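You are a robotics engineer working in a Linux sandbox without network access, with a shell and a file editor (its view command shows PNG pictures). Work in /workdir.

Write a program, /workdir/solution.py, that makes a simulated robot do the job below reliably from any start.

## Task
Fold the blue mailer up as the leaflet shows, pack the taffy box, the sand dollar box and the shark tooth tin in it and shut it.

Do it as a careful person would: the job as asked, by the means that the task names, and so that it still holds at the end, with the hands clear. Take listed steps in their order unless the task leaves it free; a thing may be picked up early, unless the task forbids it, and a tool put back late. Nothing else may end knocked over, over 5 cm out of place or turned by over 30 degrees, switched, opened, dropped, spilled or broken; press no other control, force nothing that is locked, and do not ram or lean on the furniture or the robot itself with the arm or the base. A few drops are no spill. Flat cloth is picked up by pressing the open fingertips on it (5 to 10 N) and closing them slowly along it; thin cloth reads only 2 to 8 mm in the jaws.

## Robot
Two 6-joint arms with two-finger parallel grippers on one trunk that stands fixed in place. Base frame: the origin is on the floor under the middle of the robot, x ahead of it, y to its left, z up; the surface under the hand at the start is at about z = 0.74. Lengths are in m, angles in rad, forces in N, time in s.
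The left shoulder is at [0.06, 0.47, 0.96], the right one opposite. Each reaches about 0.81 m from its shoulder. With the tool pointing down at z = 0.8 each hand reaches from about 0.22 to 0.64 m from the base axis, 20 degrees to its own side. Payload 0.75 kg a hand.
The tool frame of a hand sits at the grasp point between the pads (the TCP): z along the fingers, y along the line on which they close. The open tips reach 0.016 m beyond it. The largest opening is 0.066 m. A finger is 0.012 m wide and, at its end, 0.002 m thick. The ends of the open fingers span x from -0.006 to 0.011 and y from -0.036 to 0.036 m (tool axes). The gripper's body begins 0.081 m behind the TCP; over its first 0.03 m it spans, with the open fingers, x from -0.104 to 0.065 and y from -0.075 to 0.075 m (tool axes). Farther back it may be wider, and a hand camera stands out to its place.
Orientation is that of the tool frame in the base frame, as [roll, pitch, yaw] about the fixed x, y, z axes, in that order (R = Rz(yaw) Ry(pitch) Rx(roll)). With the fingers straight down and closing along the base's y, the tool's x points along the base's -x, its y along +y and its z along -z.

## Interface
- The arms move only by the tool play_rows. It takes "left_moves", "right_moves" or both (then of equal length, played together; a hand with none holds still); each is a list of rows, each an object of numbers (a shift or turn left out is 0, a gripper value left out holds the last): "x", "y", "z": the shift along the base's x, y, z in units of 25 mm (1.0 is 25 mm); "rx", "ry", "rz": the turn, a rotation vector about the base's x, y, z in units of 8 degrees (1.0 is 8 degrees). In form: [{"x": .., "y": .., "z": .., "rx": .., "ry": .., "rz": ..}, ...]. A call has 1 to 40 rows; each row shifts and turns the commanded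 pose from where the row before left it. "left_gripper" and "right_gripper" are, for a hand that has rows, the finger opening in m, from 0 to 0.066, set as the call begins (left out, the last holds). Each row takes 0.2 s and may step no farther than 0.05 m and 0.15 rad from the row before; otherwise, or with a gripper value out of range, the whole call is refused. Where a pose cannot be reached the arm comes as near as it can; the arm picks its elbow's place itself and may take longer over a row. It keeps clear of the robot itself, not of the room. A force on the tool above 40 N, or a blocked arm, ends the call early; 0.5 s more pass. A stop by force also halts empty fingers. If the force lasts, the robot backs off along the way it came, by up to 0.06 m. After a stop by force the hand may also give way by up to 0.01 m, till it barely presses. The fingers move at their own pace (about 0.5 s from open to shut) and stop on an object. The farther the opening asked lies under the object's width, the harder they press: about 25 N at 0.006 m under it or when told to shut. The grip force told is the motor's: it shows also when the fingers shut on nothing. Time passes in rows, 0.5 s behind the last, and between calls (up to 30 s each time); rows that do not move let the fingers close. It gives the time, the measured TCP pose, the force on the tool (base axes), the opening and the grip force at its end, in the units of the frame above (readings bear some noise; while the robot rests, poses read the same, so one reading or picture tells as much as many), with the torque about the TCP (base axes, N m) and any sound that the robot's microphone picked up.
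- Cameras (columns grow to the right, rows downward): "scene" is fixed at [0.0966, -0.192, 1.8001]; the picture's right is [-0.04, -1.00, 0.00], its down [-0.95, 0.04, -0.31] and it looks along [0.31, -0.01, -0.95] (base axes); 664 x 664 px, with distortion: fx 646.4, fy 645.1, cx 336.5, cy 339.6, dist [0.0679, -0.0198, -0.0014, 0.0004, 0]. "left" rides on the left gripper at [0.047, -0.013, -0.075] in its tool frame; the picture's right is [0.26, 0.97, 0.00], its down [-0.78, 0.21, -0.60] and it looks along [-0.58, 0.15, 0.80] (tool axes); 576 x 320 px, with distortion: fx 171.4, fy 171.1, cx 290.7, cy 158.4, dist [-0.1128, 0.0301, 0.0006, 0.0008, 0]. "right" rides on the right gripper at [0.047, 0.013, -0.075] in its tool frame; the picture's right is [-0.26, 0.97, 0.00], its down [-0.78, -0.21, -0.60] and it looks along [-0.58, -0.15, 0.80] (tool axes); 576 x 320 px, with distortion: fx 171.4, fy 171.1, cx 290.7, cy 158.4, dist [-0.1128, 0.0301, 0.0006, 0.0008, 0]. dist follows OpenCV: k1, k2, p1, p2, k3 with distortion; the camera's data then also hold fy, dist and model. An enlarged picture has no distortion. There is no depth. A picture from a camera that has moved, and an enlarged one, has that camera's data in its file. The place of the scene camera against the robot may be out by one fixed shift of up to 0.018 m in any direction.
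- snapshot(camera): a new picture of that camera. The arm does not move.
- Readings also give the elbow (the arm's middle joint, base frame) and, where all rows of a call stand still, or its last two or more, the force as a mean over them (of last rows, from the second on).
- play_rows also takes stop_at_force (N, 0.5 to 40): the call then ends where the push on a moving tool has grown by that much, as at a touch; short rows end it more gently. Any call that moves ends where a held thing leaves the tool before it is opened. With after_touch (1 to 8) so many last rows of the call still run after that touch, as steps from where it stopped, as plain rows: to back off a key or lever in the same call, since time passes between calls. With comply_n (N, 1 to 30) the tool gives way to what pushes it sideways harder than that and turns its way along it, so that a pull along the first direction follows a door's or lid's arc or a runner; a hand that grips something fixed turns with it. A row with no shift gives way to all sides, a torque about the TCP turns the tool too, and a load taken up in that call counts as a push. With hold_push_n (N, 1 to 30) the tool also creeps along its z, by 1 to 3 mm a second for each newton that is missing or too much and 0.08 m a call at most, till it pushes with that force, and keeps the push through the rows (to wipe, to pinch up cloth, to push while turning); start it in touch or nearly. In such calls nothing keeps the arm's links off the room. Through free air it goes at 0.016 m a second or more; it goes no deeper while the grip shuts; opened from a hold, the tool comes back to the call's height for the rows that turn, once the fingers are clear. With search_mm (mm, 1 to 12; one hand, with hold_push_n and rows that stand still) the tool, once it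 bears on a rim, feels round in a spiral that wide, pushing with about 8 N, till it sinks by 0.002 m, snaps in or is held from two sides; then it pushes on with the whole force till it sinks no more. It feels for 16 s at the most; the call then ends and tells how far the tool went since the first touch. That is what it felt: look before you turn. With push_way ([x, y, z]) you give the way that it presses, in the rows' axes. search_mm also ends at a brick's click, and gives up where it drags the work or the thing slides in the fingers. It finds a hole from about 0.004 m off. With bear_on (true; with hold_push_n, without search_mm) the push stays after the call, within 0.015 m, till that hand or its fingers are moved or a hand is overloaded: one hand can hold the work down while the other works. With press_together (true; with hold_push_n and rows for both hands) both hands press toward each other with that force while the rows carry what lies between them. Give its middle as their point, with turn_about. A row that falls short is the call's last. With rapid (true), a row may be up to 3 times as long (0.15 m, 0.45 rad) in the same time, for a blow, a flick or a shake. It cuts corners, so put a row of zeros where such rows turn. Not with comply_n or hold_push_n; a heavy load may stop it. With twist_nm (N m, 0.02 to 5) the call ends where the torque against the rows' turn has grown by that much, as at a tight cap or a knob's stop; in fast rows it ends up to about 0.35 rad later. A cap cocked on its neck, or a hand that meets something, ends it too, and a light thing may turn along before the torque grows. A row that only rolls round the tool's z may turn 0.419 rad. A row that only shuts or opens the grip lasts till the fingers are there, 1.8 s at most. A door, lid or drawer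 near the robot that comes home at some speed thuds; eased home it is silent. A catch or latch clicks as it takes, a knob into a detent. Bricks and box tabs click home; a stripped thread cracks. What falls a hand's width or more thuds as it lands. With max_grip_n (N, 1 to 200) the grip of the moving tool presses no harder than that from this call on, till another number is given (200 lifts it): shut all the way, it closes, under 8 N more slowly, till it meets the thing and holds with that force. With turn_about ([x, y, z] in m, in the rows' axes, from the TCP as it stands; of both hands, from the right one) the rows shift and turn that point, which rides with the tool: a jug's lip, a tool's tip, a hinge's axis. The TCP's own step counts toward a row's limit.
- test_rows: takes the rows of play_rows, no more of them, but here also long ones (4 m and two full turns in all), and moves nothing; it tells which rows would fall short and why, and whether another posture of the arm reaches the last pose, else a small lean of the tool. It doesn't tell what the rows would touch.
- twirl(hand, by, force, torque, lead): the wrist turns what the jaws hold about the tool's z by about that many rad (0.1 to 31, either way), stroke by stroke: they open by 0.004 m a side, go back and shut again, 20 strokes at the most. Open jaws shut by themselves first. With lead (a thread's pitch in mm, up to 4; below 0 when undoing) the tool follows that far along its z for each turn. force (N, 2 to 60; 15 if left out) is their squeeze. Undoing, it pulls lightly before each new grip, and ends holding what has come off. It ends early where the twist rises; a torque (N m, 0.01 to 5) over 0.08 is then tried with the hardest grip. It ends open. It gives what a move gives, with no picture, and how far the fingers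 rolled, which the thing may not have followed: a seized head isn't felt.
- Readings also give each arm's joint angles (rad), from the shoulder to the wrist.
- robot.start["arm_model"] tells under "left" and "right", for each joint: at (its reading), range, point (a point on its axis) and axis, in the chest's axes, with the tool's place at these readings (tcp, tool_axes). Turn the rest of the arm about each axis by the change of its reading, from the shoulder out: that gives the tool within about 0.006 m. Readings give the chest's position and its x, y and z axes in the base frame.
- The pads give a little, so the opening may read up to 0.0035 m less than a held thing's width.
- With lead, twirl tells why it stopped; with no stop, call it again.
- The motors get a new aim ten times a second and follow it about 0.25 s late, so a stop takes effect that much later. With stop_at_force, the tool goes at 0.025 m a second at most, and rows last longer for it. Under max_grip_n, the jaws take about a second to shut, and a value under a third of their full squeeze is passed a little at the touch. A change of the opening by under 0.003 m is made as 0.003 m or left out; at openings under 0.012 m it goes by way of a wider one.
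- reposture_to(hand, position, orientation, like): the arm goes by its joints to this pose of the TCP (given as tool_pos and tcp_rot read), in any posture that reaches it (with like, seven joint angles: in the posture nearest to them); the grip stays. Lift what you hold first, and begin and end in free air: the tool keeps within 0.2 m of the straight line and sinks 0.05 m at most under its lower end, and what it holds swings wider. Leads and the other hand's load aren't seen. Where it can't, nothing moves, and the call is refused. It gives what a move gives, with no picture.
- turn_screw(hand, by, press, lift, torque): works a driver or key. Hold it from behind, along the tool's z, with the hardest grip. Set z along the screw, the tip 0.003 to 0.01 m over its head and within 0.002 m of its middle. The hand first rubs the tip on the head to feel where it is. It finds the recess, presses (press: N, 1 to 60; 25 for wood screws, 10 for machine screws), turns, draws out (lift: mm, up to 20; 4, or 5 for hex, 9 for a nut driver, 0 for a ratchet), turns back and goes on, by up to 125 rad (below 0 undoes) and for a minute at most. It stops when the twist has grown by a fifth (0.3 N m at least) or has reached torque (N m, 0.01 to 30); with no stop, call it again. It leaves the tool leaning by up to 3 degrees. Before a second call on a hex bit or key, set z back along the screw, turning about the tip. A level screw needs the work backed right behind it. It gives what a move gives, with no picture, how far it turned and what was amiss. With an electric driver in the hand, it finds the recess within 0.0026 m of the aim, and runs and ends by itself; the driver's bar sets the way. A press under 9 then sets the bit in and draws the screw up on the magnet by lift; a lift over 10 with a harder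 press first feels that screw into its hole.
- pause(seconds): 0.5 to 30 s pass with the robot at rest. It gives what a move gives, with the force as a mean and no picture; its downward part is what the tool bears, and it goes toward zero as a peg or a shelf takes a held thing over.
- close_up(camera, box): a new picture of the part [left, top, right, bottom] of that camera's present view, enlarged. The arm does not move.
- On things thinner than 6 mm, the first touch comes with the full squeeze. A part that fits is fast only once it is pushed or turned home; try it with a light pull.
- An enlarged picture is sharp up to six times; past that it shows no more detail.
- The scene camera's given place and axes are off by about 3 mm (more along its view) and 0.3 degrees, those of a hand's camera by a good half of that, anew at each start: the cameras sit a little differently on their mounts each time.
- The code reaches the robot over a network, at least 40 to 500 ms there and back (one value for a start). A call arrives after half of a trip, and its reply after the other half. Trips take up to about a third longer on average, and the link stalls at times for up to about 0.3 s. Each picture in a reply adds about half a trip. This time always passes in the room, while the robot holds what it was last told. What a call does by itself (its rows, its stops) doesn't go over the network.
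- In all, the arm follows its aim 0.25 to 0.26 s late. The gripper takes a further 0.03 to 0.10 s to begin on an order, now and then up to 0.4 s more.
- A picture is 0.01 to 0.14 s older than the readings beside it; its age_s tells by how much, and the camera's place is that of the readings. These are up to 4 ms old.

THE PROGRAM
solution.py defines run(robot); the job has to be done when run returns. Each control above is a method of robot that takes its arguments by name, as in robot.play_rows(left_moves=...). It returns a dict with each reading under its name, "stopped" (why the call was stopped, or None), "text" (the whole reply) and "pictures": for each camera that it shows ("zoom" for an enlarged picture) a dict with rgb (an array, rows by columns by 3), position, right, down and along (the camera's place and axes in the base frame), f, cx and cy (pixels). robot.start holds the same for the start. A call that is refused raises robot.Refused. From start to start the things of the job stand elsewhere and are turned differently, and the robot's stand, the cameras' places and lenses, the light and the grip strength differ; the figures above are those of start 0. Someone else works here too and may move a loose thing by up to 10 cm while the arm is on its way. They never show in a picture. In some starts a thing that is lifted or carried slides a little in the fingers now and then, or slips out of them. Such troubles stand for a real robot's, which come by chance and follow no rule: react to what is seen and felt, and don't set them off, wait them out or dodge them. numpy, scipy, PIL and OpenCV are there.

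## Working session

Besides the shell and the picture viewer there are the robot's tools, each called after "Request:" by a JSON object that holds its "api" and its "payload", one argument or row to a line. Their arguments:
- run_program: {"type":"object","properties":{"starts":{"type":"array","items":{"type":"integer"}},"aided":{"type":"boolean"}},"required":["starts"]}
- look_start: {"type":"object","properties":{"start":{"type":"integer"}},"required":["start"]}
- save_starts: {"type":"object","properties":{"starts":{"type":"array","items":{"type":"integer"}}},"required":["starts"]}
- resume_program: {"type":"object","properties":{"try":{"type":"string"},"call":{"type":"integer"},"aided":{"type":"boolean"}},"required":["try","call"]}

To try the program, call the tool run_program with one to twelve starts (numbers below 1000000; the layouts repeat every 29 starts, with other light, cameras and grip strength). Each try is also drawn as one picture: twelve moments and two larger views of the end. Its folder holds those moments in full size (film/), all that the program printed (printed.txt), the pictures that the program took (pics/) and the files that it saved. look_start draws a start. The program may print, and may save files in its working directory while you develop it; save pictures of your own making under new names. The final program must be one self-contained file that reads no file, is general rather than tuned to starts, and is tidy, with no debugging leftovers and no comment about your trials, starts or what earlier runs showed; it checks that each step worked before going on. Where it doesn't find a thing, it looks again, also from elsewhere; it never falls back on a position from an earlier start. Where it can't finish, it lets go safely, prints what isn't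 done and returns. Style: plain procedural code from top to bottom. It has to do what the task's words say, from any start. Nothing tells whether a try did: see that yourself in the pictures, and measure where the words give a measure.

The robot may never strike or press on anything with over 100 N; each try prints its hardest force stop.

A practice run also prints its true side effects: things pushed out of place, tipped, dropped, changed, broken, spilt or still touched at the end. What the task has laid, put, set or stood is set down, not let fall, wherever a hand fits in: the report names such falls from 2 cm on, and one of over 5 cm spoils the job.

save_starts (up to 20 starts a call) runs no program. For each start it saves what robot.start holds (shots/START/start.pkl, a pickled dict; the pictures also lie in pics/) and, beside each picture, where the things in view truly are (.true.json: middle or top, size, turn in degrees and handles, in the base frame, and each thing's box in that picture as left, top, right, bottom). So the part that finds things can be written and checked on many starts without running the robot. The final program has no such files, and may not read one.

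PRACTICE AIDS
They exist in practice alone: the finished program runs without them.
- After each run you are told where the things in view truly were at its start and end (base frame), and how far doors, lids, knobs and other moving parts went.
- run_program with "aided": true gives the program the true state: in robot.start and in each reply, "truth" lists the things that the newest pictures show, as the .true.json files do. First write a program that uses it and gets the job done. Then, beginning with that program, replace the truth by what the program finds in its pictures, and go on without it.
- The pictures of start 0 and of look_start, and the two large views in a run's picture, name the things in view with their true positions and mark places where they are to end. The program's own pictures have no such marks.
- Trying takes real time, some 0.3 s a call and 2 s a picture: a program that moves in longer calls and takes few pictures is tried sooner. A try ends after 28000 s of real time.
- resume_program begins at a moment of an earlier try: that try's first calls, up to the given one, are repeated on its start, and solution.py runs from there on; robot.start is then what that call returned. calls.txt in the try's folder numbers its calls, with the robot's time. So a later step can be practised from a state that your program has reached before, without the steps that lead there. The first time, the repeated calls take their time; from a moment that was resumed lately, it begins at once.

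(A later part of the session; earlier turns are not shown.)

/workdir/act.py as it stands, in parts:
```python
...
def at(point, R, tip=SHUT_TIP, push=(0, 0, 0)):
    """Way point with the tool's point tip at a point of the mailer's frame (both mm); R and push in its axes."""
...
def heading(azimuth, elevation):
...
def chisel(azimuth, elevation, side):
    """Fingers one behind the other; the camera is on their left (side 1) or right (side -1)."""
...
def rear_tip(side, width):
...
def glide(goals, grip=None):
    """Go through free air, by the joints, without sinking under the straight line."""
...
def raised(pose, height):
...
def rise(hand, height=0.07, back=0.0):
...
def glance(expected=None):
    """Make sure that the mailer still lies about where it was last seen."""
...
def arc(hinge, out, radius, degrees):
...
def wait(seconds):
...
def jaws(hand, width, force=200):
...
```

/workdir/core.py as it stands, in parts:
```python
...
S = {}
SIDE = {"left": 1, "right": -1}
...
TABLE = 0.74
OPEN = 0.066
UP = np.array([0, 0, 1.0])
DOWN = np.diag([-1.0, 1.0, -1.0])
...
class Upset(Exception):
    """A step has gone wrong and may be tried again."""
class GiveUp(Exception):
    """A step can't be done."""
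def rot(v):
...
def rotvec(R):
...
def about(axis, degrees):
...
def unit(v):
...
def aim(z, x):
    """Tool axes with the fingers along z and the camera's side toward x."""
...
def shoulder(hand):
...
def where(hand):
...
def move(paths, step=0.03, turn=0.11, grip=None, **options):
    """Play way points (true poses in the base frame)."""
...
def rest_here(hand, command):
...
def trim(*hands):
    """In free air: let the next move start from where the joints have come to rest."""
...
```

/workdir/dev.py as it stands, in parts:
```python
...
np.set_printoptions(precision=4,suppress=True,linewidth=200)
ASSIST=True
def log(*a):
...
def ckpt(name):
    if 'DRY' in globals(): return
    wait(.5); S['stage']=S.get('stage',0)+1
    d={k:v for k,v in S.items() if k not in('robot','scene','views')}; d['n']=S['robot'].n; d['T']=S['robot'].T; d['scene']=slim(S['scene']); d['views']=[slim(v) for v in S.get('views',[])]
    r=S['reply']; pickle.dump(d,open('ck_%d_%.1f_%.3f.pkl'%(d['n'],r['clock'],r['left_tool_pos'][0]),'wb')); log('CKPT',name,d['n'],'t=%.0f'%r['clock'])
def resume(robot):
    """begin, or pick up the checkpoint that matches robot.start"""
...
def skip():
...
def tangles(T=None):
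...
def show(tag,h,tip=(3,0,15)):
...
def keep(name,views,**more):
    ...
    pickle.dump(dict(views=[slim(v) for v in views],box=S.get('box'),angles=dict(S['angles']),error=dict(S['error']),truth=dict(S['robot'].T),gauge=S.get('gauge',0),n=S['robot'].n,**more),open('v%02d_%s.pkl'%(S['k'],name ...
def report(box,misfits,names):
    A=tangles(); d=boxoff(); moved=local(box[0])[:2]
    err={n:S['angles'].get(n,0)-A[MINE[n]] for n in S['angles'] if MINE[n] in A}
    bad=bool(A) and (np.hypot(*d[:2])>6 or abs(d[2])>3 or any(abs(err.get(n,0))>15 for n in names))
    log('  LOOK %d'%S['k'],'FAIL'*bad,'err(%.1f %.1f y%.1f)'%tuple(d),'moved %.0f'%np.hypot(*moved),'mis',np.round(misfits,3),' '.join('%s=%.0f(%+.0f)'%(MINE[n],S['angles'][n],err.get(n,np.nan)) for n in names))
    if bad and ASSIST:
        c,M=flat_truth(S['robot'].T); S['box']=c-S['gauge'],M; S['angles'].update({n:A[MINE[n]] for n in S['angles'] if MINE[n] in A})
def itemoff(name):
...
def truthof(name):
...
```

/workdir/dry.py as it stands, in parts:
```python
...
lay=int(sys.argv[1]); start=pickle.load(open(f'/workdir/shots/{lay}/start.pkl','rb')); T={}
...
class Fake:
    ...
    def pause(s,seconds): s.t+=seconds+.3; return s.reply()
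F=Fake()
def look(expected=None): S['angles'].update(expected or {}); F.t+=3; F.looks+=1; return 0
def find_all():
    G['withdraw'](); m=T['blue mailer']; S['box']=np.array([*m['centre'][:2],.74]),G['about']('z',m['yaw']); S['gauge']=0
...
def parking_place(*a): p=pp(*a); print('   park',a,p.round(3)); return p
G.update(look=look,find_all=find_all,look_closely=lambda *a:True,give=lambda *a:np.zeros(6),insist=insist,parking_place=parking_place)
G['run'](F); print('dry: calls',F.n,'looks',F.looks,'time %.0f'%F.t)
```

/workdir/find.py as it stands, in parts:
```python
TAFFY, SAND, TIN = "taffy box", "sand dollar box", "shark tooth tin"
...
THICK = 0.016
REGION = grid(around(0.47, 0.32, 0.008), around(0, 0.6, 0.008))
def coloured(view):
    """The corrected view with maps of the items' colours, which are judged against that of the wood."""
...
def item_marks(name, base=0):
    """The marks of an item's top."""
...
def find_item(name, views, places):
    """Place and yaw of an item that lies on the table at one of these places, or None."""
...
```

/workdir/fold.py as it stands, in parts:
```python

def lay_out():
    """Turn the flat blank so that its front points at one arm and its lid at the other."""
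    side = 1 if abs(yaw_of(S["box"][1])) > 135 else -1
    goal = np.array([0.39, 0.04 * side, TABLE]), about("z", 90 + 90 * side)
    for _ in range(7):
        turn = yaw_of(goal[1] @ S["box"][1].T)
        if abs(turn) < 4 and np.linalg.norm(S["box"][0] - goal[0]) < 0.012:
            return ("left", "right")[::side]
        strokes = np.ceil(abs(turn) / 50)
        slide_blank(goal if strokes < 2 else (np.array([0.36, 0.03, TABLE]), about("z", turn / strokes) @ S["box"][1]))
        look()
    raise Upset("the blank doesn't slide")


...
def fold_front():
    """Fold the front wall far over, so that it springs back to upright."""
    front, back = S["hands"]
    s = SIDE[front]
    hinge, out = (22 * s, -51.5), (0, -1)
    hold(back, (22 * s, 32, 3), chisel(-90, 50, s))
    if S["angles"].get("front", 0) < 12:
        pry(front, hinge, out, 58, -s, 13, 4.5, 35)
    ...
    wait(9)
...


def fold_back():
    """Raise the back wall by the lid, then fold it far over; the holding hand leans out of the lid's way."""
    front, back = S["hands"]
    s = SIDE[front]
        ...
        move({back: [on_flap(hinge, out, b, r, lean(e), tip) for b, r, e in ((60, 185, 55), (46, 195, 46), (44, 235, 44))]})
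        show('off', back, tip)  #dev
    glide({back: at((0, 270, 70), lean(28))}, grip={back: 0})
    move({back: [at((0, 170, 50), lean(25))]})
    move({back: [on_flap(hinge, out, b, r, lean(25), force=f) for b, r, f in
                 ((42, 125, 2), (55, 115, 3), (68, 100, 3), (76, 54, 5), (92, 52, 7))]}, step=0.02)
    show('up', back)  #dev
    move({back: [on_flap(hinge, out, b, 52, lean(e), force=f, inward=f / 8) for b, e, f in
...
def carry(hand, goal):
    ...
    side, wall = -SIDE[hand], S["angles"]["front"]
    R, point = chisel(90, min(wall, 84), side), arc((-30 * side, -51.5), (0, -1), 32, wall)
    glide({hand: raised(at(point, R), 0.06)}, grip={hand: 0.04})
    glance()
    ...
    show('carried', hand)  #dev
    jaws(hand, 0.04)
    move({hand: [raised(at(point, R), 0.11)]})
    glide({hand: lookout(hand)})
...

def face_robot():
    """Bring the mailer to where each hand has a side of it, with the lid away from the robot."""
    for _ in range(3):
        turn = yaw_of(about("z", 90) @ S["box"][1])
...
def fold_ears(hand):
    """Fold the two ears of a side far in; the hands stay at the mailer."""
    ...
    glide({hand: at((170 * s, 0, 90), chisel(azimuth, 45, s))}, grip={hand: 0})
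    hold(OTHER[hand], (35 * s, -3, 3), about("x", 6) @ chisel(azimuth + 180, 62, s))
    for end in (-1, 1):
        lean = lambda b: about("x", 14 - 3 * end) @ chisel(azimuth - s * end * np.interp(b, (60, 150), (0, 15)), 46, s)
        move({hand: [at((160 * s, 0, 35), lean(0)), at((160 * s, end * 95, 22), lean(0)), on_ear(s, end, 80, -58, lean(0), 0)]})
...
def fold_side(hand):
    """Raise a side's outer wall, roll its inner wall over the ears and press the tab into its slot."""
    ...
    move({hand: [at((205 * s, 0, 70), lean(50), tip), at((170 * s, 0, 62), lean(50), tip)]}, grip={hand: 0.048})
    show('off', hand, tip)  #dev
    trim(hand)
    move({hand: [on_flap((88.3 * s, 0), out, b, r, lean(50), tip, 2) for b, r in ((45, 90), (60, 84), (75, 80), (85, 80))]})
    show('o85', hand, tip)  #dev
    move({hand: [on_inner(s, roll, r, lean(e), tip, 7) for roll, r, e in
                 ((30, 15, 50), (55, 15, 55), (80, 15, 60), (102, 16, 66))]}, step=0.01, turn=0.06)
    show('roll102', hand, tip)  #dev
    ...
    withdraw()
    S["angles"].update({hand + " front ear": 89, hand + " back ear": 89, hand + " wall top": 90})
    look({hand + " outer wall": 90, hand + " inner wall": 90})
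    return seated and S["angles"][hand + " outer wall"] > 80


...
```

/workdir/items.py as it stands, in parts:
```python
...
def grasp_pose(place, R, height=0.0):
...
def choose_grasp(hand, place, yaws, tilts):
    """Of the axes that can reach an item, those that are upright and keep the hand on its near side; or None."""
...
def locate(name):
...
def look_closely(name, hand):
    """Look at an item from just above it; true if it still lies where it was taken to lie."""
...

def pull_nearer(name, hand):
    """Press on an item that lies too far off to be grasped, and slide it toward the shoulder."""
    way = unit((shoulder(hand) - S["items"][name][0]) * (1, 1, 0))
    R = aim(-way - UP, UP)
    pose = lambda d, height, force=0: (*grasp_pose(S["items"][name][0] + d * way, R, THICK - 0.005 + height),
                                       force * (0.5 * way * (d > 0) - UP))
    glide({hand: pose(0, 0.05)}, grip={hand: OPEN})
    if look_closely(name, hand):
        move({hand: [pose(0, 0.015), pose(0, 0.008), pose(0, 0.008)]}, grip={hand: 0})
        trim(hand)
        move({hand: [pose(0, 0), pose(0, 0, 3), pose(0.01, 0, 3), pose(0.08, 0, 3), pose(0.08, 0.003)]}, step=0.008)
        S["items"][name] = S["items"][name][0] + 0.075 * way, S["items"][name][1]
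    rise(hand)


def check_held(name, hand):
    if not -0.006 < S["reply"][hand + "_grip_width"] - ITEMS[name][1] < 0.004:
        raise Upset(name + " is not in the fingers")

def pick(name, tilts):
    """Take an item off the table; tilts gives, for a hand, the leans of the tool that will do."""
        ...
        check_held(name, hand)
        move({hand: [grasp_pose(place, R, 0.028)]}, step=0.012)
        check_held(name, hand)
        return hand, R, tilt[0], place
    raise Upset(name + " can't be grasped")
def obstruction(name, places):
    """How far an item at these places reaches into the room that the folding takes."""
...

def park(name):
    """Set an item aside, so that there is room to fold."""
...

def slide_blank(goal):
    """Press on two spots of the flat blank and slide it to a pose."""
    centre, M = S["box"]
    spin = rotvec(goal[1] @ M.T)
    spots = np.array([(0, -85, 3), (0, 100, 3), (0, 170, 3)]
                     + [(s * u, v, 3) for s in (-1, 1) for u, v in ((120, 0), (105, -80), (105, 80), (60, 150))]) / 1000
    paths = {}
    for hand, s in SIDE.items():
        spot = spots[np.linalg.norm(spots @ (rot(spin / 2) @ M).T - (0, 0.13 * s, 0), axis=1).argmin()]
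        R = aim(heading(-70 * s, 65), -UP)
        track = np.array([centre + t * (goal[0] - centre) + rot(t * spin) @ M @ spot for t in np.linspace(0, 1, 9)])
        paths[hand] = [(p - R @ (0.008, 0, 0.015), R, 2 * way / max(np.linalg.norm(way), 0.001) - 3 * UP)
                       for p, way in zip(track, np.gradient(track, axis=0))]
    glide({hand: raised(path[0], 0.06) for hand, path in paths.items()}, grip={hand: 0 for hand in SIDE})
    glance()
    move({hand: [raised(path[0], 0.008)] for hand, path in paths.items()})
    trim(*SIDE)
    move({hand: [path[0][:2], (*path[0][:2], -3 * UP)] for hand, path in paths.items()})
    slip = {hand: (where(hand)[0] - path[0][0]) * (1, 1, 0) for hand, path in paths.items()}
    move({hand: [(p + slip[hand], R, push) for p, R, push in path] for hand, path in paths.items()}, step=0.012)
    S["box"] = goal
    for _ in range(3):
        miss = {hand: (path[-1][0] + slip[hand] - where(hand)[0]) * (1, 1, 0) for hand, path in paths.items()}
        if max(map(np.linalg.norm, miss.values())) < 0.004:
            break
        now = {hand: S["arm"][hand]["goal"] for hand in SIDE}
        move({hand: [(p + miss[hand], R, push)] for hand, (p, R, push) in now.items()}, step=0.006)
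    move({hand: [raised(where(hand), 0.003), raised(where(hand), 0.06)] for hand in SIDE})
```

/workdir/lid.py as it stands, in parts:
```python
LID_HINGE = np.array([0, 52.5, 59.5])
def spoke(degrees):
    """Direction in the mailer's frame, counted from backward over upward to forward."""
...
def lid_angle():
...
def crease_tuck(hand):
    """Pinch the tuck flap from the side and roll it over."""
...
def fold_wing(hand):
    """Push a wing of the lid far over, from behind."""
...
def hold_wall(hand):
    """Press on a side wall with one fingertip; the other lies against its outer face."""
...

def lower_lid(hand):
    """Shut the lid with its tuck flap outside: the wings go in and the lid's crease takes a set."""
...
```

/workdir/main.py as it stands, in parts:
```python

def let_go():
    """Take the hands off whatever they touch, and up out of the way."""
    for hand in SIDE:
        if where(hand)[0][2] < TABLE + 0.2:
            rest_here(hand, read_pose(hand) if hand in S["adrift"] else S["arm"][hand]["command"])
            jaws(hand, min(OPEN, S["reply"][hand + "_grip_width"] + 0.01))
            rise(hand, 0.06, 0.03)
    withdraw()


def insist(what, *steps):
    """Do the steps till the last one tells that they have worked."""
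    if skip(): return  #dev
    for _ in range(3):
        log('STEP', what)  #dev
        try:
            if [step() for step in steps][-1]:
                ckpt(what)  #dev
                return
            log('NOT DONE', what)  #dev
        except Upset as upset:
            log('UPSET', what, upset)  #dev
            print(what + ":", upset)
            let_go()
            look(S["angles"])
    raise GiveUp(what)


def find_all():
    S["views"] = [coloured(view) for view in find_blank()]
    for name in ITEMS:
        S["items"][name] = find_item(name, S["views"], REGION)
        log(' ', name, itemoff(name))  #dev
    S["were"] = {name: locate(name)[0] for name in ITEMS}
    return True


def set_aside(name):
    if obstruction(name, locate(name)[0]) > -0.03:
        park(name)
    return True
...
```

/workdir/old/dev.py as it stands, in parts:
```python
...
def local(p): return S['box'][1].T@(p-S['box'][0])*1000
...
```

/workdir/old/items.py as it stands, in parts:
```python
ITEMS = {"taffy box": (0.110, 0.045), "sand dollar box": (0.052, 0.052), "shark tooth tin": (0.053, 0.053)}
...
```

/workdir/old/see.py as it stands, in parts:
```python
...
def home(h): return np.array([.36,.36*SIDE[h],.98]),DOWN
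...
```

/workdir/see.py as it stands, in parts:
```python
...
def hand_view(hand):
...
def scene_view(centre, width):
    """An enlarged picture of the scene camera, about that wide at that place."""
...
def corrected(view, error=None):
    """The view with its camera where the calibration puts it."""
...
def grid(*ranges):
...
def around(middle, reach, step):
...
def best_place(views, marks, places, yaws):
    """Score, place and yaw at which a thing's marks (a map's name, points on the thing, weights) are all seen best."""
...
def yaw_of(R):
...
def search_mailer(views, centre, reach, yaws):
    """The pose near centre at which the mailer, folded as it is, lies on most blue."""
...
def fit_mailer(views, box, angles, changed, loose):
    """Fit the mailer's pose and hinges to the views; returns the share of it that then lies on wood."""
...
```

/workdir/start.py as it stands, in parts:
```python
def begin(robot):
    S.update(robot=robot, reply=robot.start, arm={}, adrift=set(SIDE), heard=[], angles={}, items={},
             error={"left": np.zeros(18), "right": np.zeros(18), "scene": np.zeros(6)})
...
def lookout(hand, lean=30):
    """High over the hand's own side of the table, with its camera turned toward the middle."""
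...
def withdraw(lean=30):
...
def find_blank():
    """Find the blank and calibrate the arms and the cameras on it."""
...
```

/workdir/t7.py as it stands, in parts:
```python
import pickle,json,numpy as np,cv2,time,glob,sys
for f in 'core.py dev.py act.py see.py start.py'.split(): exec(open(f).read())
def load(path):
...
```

```bash
cd /workdir && python3 - <<'EOF'
def edit(f,*pairs):
    s=open(f).read()
    for a,b in pairs:
        assert s.count(a)==1,(f,a,s.count(a)); s=s.replace(a,b)
    open(f,'w').write(s)
s=open('see.py').read()
i=s.index('def look(')
s=s[:i]+'''def loose_hinges():
    """The creased hinges that nothing holds in place yet."""
    standing = [side for side in SIDE if S["angles"].get(side + " inner wall", 0) > 70]
    held = [side + part for side in standing for part in (" front ear", " back ear", " outer wall", " wall top", " inner wall")]
    return [name for name in S["angles"] if name not in held + ["front", "back"] * bool(standing)]


def look(expected=None):
    """Measure the mailer's pose and its hinges; those that are expected to have changed are sought widely."""
    wait(0.5)
    pictures = [hand_view(hand) for hand in SIDE] + [scene_view(S["box"][0] + S["box"][1] @ (0, 0.05, 0.05), 0.55)]
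    keep('look', pictures, expected=expected)  #dev
    views, loose = [corrected(view) for view in pictures], loose_hinges()
    box, angles, changed = S["box"], dict(S["angles"], **(expected or {})), list(expected or {})
    misfit = fit_mailer(views, box, angles, changed, loose)
    fits = [misfit]  #dev
    if misfit > 0.05:
        nearby = S["box"], S["angles"]
        S["angles"] = angles
        moved = search_mailer(views, box[0], 0.15, around(yaw_of(box[1]), 60, 15))
        if fit_mailer(views, moved, angles, changed, loose) > 0.6 * misfit:
            S["box"], S["angles"] = nearby
        fits.append(S["box"] is not nearby[0])  #dev
    report(box, fits, changed, loose)  #dev
    return pictures
'''
open('see.py','w').write(s)
edit('dev.py',('def report(box,misfits,names):','def report(box,misfits,changed,loose):\n    names=changed+[n for n in loose if n not in changed]'),
 ("for n in names))\n    if bad","for n in names if n in changed or abs(err.get(n,0))>6))\n    if bad"),
 ("any(abs(err.get(n,0))>15 for n in names))","any(abs(err.get(n,0))>15 for n in changed))"),
 ("log('CKPT',name,d['n'],'t=%.0f'%r['clock'])","log('CKPT',name,d['n'],'t=%.0f'%r['clock'])\n    if UNTIL and UNTIL in name: raise Done"),
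 ("ASSIST=True","ASSIST=False; UNTIL=None\nclass Done(Exception): pass"))
s=open('items.py').read()
i=s.index('def pull_nearer'); j=s.index('def check_held')
s=s[:i]+'''def pull_nearer(name, hand):
    """Press on an item that lies too far off to be grasped, and slide it toward the shoulder."""
    way = unit((shoulder(hand) - S["items"][name][0]) * (1, 1, 0))
    R = chisel(np.degrees(np.arctan2(-way[1], -way[0])), 50, -SIDE[hand])
    pose = lambda d, height, force=0: (*grasp_pose(S["items"][name][0] + d * way, R, THICK - 0.005 + height),
                                       force * (0.5 * way * (d > 0) - UP))
    glide({hand: pose(0, 0.06)}, grip={hand: 0})
    if look_closely(name, hand):
        move({hand: [pose(0, 0.008)]})
        trim(hand)
        move({hand: [pose(0, 0), pose(0, 0, 6), pose(0.01, 0, 6), pose(0.08, 0, 6), pose(0.08, 0.003)]}, step=0.008)
        S["items"][name] = S["items"][name][0] + 0.07 * way, S["items"][name][1]
        log('  pulled', itemoff(name))  #dev
    rise(hand)


'''+s[j:]
i=s.index('def park(name)'); j=s.index('def slide_blank')
s=s[:i]+'''def put_down(name, hand, place, R):
    glide({hand: grasp_pose(place, R, 0.03)})
    check_held(name, hand)
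    move({hand: [grasp_pose(place, R, 0.01)]})
    trim(hand)
    move({hand: [(*grasp_pose(place, R), -UP)]}, step=0.004)
    S["held"] = None
    move({hand: [grasp_pose(place, R)] * 2}, grip={hand: OPEN}, max_grip_n=200)
    move({hand: [grasp_pose(place, R, 0.07)]})
    S["items"][name] = place, yaw_of(about("z", -90) @ R[:, [1, 0, 2]])


def park(name):
    """Set an item aside, if it lies where the folding needs the room."""
    if obstruction(name, locate(name)[0]) < -0.03:
        return True
    hand, tilt = pick(name, lambda hand: range(-35, 36, 5))
    place = parking_place(name, hand)
    yaws = {TAFFY: (0, 180), SAND: (0, 90, 180, 270), TIN: range(0, 360, 30)}[name]
    put_down(name, hand, place, choose_grasp(hand, place, yaws, [tilt])[0])
    parked = look_closely(name, hand)
    glide({hand: lookout(hand)})
    return parked


def seen_inside(name, pictures):
    spots = S["box"][0] + grid(around(0, 0.056, 0.004), around(0, 0.028, 0.004), [0]) @ S["box"][1].T
    marks = item_marks(name, 0.003 + THICK * (name != TAFFY))[:1]
    score, place, _ = best_place([coloured(view) for view in pictures], marks, spots[:, :2], [0])
    log(' ', name, 'inside %.2f' % score, local(place).round(), truthof(name))  #dev
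    return score > 0.5


def pack(name):
    """Lay the taffy box on the mailer's floor, the two small things side by side on it."""
    if name not in S["items"] and seen_inside(name, look()):
        return True
    u, base = {TAFFY: (0, 3), SAND: (-29, 19), TIN: (29, 19)}[name]
    far = lambda hand: np.linalg.norm((at((u, 0, 0), DOWN)[0] - shoulder(hand))[:2]) - 0.572
    hand, tilt = pick(name, lambda hand: [-np.clip(300 * far(hand), 0, 15)])
    s = -SIDE[hand]
    R = about("z", 90 - 90 * s) @ about("y", -tilt) @ DOWN
    glide({hand: at((215 * s, -50, 38), R)})
    glance()
    move({hand: [at(point, R) for point in ((205 * s, -50, 83), (u, -50, 80), (u, -20, 71), (u, -8, base + 26))]}, step=0.02)
    check_held(name, hand)
    trim(hand)
    move({hand: [at((u, -3, base + 10), R), at((u, -2, base + 7), R)]}, step=0.005)
    show('down', hand)  #dev
    S["held"], opening = None, min(OPEN, S["reply"][hand + "_grip_width"] + 0.007)
    move({hand: [at((u, -2, base + 8), R)] * 3}, grip={hand: opening}, max_grip_n=200)
    move({hand: [at(point, R) for point in ((u, -3, base + 20), (u, -15, 66), (u, -50, 80), (150 * s, -50, 95))]}, step=0.015)
    withdraw()
    return seen_inside(name, look())


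'''+s[j:]
i=s.index('def slide_blank')
slide=s[i:]; s=s[:i].rstrip()+'\n'
open('items.py','w').write(s)
edit('items.py',('''        move({hand: [grasp_pose(place, R, 0.028)]}, step=0.012)
        check_held(name, hand)
        return hand, R, tilt[0], place''','''        S["held"] = name, hand, place, R
        move({hand: [grasp_pose(place, R, 0.028)]}, step=0.012)
        check_held(name, hand)
        return hand, tilt[0]'''),
 ('''def check_held(name, hand):
    if not -0.006 < S["reply"][hand + "_grip_width"] - ITEMS[name][1] < 0.004:
''','''def in_fingers(name, hand):
    return -0.006 < S["reply"][hand + "_grip_width"] - ITEMS[name][1] < 0.004


def check_held(name, hand):
    if not in_fingers(name, hand):
'''))
edit('start.py',('angles={}, items={},','angles={}, items={}, held=None,'))
s=open('fold.py').read()
i=s.index('def lay_out'); j=s.index('def pry')
s='''

def slide_blank(goal):
    """Press on two flat spots of the blank and slide it toward a pose."""
    centre, M = S["box"]
    spin = rotvec(goal[1] @ M.T)
    spots = [(0, -85, 3), (0, 100, 3), (0, 170, 3)] \\
        + [(s * u, v, 3) for s in (-1, 1) for u, v in ((120, 0), (105, -80), (105, 80), (60, 150))]
    flat = lambda v: abs(v) < 50 or S["angles"].get("back" if v > 0 else "front", 0) < 20
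    spots = np.array([spot for spot in spots if flat(spot[1])]) / 1000
    paths = {}
    for hand, s in SIDE.items():
        spot = spots[np.linalg.norm(spots @ (rot(spin / 2) @ M).T - (0, 0.13 * s, 0), axis=1).argmin()]
        R = aim(heading(-70 * s, 65), -UP)
        track = np.array([centre + t * (goal[0] - centre) + rot(t * spin) @ M @ spot for t in np.linspace(0, 1, 9)])
        paths[hand] = [(p - R @ (0.008, 0, 0.015), R, 4 * way / max(np.linalg.norm(way), 0.001) - 8 * UP)
                       for p, way in zip(track, np.gradient(track, axis=0))]
    glide({hand: raised(path[0], 0.06) for hand, path in paths.items()}, grip={hand: 0 for hand in SIDE})
    move({hand: [raised(path[0], 0.008)] for hand, path in paths.items()})
    trim(*SIDE)
    move({hand: [(*path[0][:2], -force * UP) for force in (0, 4, 8)] for hand, path in paths.items()})
    slip = {hand: (where(hand)[0] - path[0][0]) * (1, 1, 0) for hand, path in paths.items()}
    move({hand: [(p + slip[hand], R, push) for p, R, push in path] for hand, path in paths.items()}, step=0.012)
    S["box"] = goal
    for hand in SIDE: show('slid', hand)  #dev
    for _ in range(3):
        miss = {hand: (path[-1][0] + slip[hand] - where(hand)[0]) * (1, 1, 0) for hand, path in paths.items()}
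        if max(map(np.linalg.norm, miss.values())) < 0.004:
            break
        now = {hand: S["arm"][hand]["goal"] for hand in SIDE}
        move({hand: [(p + miss[hand], R, push)] for hand, (p, R, push) in now.items()}, step=0.006)
    move({hand: [raised(where(hand), 0.003), raised(where(hand), 0.06)] for hand in SIDE})


def lay_out():
    """Turn the blank so that its front points at one arm and its lid at the other; returns these two."""
    side = 1 if abs(yaw_of(S["box"][1])) > 135 else -1
    goal = np.array([0.39, 0.04 * side, TABLE]), about("z", 90 + 90 * side)
    slack = 1.6 if S["angles"] else 1
    for _ in range(8):
        turn = yaw_of(goal[1] @ S["box"][1].T)
        log('  to turn %.0f' % turn, ((goal[0] - S['box'][0]) * 1e3).round())  #dev
        if abs(turn) < 5 * slack and np.linalg.norm(S["box"][0] - goal[0]) < 0.013 * slack:
            return ("left", "right")[::side]
        if abs(turn) > 50:
            slide_blank((np.array([0.36, 0.03, TABLE]), about("z", 50 * np.sign(turn)) @ S["box"][1]))
        else:
            slide_blank((goal[0], about("z", np.clip(0.2 * turn, -5, 5)) @ goal[1]))
        look()
    raise Upset("the blank doesn't slide")


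'''+s[j:]
open('fold.py','w').write(s)
edit('fold.py',('''to upright."""
    front, back = S["hands"]''','''to upright."""
    front, back = lay_out()'''),('''lid's way."""
    front, back = S["hands"]''','''lid's way."""
    front, back = lay_out()'''),
 ('''        show('off', back, tip)  #dev
    glide({back: at((0, 270, 70), lean(28))}, grip={back: 0})
''','''        show('off', back, tip)  #dev
    glide({back: at((0, 270, 70), lean(28))}, grip={back: 0})
    glance({"back": max(27, S["angles"].get("back", 0)), "lid": S["angles"].get("lid", 9)})
    if S["angles"]["back"] < 18:
        raise Upset("the back wall has stayed flat")
'''),
 ('''    R, point = chisel(90, min(wall, 84), side), arc((-30 * side, -51.5), (0, -1), 32, wall)
    glide({hand: raised(at(point, R), 0.06)}, grip={hand: 0.04})''','''    R, point = chisel(90, min(wall, 84), side), arc((-30 * side, -51.5), (0, -1), 38, wall)
    glide({hand: raised(at(point, R), 0.06)}, grip={hand: 0.03})'''),
 ('''    jaws(hand, 0.04)
    move({hand: [raised(at(point, R), 0.11)]})''','''    jaws(hand, 0.03)
    move({hand: [raised(at(point, R), 0.1)]})'''),
 ('''def face_robot():
    """Bring the mailer to where each hand has a side of it, with the lid away from the robot."""
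    for _ in range(3):''','''def face_robot():
    """Bring the mailer to where each hand has a side of it, with the lid away from the robot."""
    for _ in range(4):'''),
 ('''chisel(azimuth + 180, 62, s))
    for end''','''chisel(azimuth + 180, 62, s))
    glance()
    for end'''),
 ('''    show('off', hand, tip)  #dev
    trim(hand)
''','''    show('off', hand, tip)  #dev
    glance({hand + " outer wall": 39, hand + " inner wall": 15})
    if S["angles"][hand + " outer wall"] < 20:
        raise Upset("the side wall has stayed flat")
    trim(hand)
'''),
 ('''    S["angles"].update({hand + " front ear": 89, hand + " back ear": 89, hand + " wall top": 90})
    look({hand + " outer wall": 90, hand + " inner wall": 90})
    return seated and S["angles"][hand + " outer wall"] > 80
''','''    S["angles"].update({hand + part: 90 for part in (" front ear", " back ear", " wall top", " inner wall")}, front=89, back=89)
    look({hand + " outer wall": 90})
    return seated and S["angles"][hand + " outer wall"] > 80
'''))
s=open('lid.py').read()
i=s.index('def lower_lid')
s=s[:i]+'''def push_lid(hand, end):
    """Push the lid over to that angle, keep it there a while and follow it back."""
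    s, start = -SIDE[hand], lid_angle()
    lean = lambda b: about("x", np.interp(b, (60, 150), (-25, 5))) @ chisel(90 + 90 * s, np.interp(b, (60, 150), (32, 72)), s)
    pose = lambda b, force: at(LID_HINGE + np.interp(b, (60, 130), (92, 85)) * spoke(b)
                               - np.interp(b, (60, 130), (12, 3)) * spoke(b + 90), lean(b), push=force * spoke(b + 90))
    p, R, _ = pose(start - 10, 0)
    glide({hand: (p - np.interp(start, (60, 130), (0.1, 0.03)) * R[:, 2], R)}, grip={hand: 0})
    move({hand: [(p, R)]})
    move({hand: [pose(b, np.interp(b, (175, 183), (3, 8))) for b in np.linspace(start, end, 12)]}, step=0.012)
    show('lid', hand)  #dev
    wait(5)
    move({hand: [pose(b, 0) for b in np.linspace(160, max(100, start - 15), 5)]}, step=0.02)
    show('up', hand)  #dev
    rise(hand, 0.03, np.interp(start, (60, 130), (0.1, 0.03)))


def tuck_in(hand):
    """Bend the tuck flap in with the lower finger, and lower it behind the front wall."""
    s, lid, tuck = SIDE[hand], lid_angle(), S["angles"]["tuck"]
    R, tip = chisel(90 - 12 * s, 68, -s), rear_tip(-s, 0.057)

    def pose(lid, tuck, force=0, drag=0):
        along, across = spoke(lid + tuck), spoke(lid + tuck + 90)
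        point = LID_HINGE + (25 * s, 0, 0) + 99.6 * spoke(lid) + 37 * along - 2 * across
        return at(point, R, tip, force * across - drag * along)

    glide({hand: pose(lid - 16, tuck)}, grip={hand: 0.057})
    move({hand: [pose(lid - 6, tuck)]})
    trim(hand)
    for a in ((lid + 2, tuck, 0.5), (135, 76, 3, 1), (138, 90, 5, 1), (141, 103, 6.5), (143, 116, 7.5), (150, 116, 7, -1),
              (157, 114, 6, -2)):
        move({hand: [pose(*a)]}, step=0.012)
        show('tuck%d/%d' % a[:2], hand, tip)  #dev
    move({hand: [pose(158, 104), at((25 * s, -62, 72), R, tip), at((25 * s, -70, 120), R, tip)]}, step=0.012)
    show('off', hand, tip)  #dev


def shut():
    """Shut the lid once with its tuck flap outside, which sets its crease; then tuck the flap in and press it home."""
    hold_wall("right")
    if lid_angle() < 125:
        push_lid("left", 175)
        glance({"lid": 51, "tuck": 56})
    if lid_angle() > 115 and S["angles"]["tuck"] < 85:
        tuck_in("left")
        look({"lid": 66, "tuck": 102})
    if lid_angle() > 140 and S["angles"]["tuck"] > 80:
        push_lid("left", 184)
    rise("right", 0.05, 0.05)
    withdraw()
    wait(10)
    look({"lid": 91, "tuck": 89})
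    return lid_angle() > 174 and S["angles"]["tuck"] > 76
'''
open('lid.py','w').write(s)
open('main.py','w').write('''

def let_go():
    """Take the hands off whatever they touch and out of the way; a held item goes back to where it lay."""
    held, S["held"] = S["held"], None
    for hand in SIDE:
        rest_here(hand, S["arm"][hand]["command"])
        if held and held[1] == hand and in_fingers(*held[:2]):
            rise(hand, max(0.01, TABLE + 0.1 - where(hand)[0][2]))
            put_down(*held)
        elif where(hand)[0][2] < TABLE + 0.2:
            jaws(hand, min(OPEN, S["reply"][hand + "_grip_width"] + 0.008))
            rise(hand, 0.07, 0.02)
    withdraw()


def insist(what, *steps):
    """Do the steps till the last one tells that they have worked."""
    if skip(): return  #dev
    upset = False
    for _ in range(5):
        log('STEP', what)  #dev
        try:
            if upset:
                let_go()
                look({name: S["angles"][name] for name in loose_hinges()})
            upset = False
            if [step() for step in steps][-1]:
                ckpt(what)  #dev
                return
            log('NOT DONE', what)  #dev
        except Upset as trouble:
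            log('UPSET', what, trouble)  #dev
            print(what + ":", trouble)
            upset = True
    raise GiveUp(what)


def find_all():
    S["views"] = [coloured(view) for view in find_blank()]
    for name in ITEMS:
        S["items"][name] = find_item(name, S["views"], REGION)
        log(' ', name, itemoff(name))  #dev
    S["were"] = {name: locate(name)[0] for name in ITEMS}
    return True


def run(robot):
    resume(robot)  #dev
    try:
        insist("finding the things", find_all)
        for name in sorted(ITEMS, key=lambda name: S["were"][name][0]):
            insist("setting the " + name + " aside", lambda: park(name))
        insist("laying the blank out", withdraw, look, lay_out)
        insist("folding the front wall", fold_front)
        insist("folding the back wall", fold_back)
        for hand in ("right", "left"):
            insist("folding the " + hand + " ears", face_robot, lambda: fold_ears(hand))
        for hand in SIDE:
            insist("folding the " + hand + " side", face_robot, lambda: fold_side(hand))
        insist("creasing the tuck flap", face_robot, lambda: crease_tuck("left"))
        for hand in SIDE:
            insist("folding the " + hand + " wing", face_robot, lambda: fold_wing(hand))
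        for name in ITEMS:
            insist("packing the " + name, face_robot, lambda: pack(name))
        insist("shutting the lid", face_robot, shut)
    except (GiveUp, robot.Refused) as trouble:
        log('GIVE UP', trouble)  #dev
        print("Not done:", trouble)
        let_go()
''')
open('tail.py','w').write('''

_run=run
def run(robot):
    try: _run(robot)
    except Done: return
    if 'DRY' not in globals(): S['robot'].pause(seconds=30); look(); log('END',tangles().get('Lid'),tangles().get('Tuck'))
''')
edit('dry.py',("return 0\n","return []\n"),("G.update(look=look,","G.update(seen_inside=lambda *a:True,look=look,"))
EOF
sed -i 's/main.py "\$@"/main.py tail.py "$@"/' B; ./B; python3 dry.py 9 | grep -v "^--"
```

```text
   park ('shark tooth tin', 'right') [ 0.366 -0.432  0.74 ]
   park ('sand dollar box', 'right') [ 0.462 -0.456  0.74 ]
27 run:1517 lay_out:1060 slide_blank:1035 {'r q5~0': 10}
28 run:1517 lay_out:1060 slide_blank:1037 {'r q5~0': 11}
72 run:1538 run:1519 fold_back:1149 {'l box': (-23, 'wrist/Tuck')}
73 run:1538 run:1519 fold_back:1152 {'l box': (-14, 'rail/Lid')}
74 run:1538 run:1519 fold_back:1157 {'l box': (-25, 'wrist/Tuck')}
84 run:1521 face_robot:1199 carry:1184 {'r q6': 169}
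85 face_robot:1199 carry:1186 jaws:760 {'r q6': 169}
96 run:1538 run:1521 fold_ears:1220 {'r box': (-1, 'rail/rW')}
115 run:1538 run:1521 fold_ears:1220 {'l box': (-8, 'rail/lW')}
183 crease_tuck:1347 hold_floor:1335 hold:739 {'r box': (-2, 'rail/rT')}
193 run:1524 crease_tuck:1363 rise:720 {'r box': (-3, 'rail/rI')}
198 fold_wing:1381 hold_floor:1335 hold:739 {'r box': (-2, 'rail/rT')}
203 run:1526 fold_wing:1391 rise:720 {'r box': (-3, 'rail/rI')}
206 hold_floor:1335 hold:735 glide:710 {'l box': (2, 'f-/lW')}
208 fold_wing:1381 hold_floor:1335 hold:739 {'l box': (-2, 'rail/lT')}
213 run:1526 fold_wing:1391 rise:720 {'l box': (-3, 'rail/lI')}
217 pack:1000 pick:912 pull_nearer:887 {'l q5~0': 8}
218 pack:1000 pick:912 pull_nearer:889 {'l q5~0': -3}
219 pick:912 pull_nearer:892 rise:722 {'l q5~0': 6}
220 pack:1000 pick:914 glide:710 {'l q5~0': 8}
227 run:1538 run:1528 pack:1008 {'l box': (-1, 'rail/Lid')}
228 run:1538 run:1528 pack:1011 {'l box': (-1, 'rail/Lid')}
258 run:1529 shut:1452 push_lid:1419 {'l box': (-3, 'dummy/Tuck')}
dry: calls 278 looks 44 time 936
```

```bash
cd /workdir && ls -la && wc -l core.py dev.py see.py find.py act.py start.py items.py fold.py lid.py main.py tail.py solution.py
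```

```text
total 6052
drwxr-xr-x  8 agent agent    4096 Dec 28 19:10 .
drwxr-xr-x 22 root  root     4096 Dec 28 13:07 ..
-rwxr-xr-x  1 agent agent     121 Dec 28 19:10 B
-rwxr-xr-x  1 agent agent      70 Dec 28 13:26 L
-rwxr-xr-x  1 agent agent     191 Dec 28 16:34 V
drwxr-xr-x  2 agent agent    4096 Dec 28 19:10 __pycache__
-rw-r--r--  1 agent agent    3487 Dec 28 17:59 act.py
-rw-r--r--  1 agent agent    8306 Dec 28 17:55 core.py
-rw-r--r--  1 agent agent    6179 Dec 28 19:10 dev.py
-rw-r--r--  1 agent agent    5336 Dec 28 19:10 dry.py
-rw-r--r--  1 agent agent    3032 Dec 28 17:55 find.py
-rw-r--r--  1 agent agent    2575 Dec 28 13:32 fit0.py
-rw-r--r--  1 agent agent   15698 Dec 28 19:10 fold.py
-rw-r--r--  1 agent agent    4832 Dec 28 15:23 geo.py
-rw-r--r--  1 agent agent    8461 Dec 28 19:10 items.py
-rw-r--r--  1 agent agent    1447 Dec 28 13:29 kin.py
-rw-r--r--  1 agent agent    1619 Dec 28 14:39 lay.py
-rw-r--r--  1 agent agent    3289 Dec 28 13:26 lib0.py
-rw-r--r--  1 agent agent    5991 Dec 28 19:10 lid.py
-rw-r--r--  1 agent agent 1598434 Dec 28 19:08 m0.png
-rw-r--r--  1 agent agent 1818922 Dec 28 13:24 m1.png
-rw-r--r--  1 agent agent    2658 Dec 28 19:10 main.py
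-rwxr-xr-x  1 agent agent      83 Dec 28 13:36 mk
-rw-r--r--  1 agent agent     648 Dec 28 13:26 mont.py
drwxr-xr-x  3 agent agent    4096 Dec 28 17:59 old
drwxr-xr-x  2 agent agent    4096 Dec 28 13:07 pics
-rw-r--r--  1 agent agent 2451686 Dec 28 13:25 rect.png
-rw-r--r--  1 agent agent    1167 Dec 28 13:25 rect.py
drwxr-xr-x 62 agent agent    4096 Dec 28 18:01 runs
-rw-r--r--  1 agent agent   15346 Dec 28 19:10 see.py
drwxr-xr-x 47 agent agent    4096 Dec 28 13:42 shots
-rw-r--r--  1 agent agent   72232 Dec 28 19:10 solution.py
-rw-r--r--  1 agent agent    2879 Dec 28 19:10 start.py
drwxr-xr-x  3 agent agent    4096 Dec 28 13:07 start0
-rw-r--r--  1 agent agent     518 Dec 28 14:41 t1.py
-rw-r--r--  1 agent agent     498 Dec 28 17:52 t10.py
-rw-r--r--  1 agent agent     541 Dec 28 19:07 t11.py
-rw-r--r--  1 agent agent    1044 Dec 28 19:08 t12.py
-rw-r--r--  1 agent agent     947 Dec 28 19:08 t13.py
-rw-r--r--  1 agent agent     742 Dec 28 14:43 t2.py
-rw-r--r--  1 agent agent    1183 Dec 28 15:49 t3.py
-rw-r--r--  1 agent agent     702 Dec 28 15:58 t4.py
-rw-r--r--  1 agent agent     763 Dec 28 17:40 t5.py
-rw-r--r--  1 agent agent     568 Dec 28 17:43 t6.py
-rw-r--r--  1 agent agent    2652 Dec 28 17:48 t7.py
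-rw-r--r--  1 agent agent    1375 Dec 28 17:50 t8.py
-rw-r--r--  1 agent agent    1030 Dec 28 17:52 t9.py
-rw-r--r--  1 agent agent     195 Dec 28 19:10 tail.py
   215 core.py
    82 dev.py
   307 see.py
    59 find.py
    97 act.py
    66 start.py
   188 items.py
   304 fold.py
   145 lid.py
    70 main.py
     7 tail.py
  1540 solution.py
  3080 total
```

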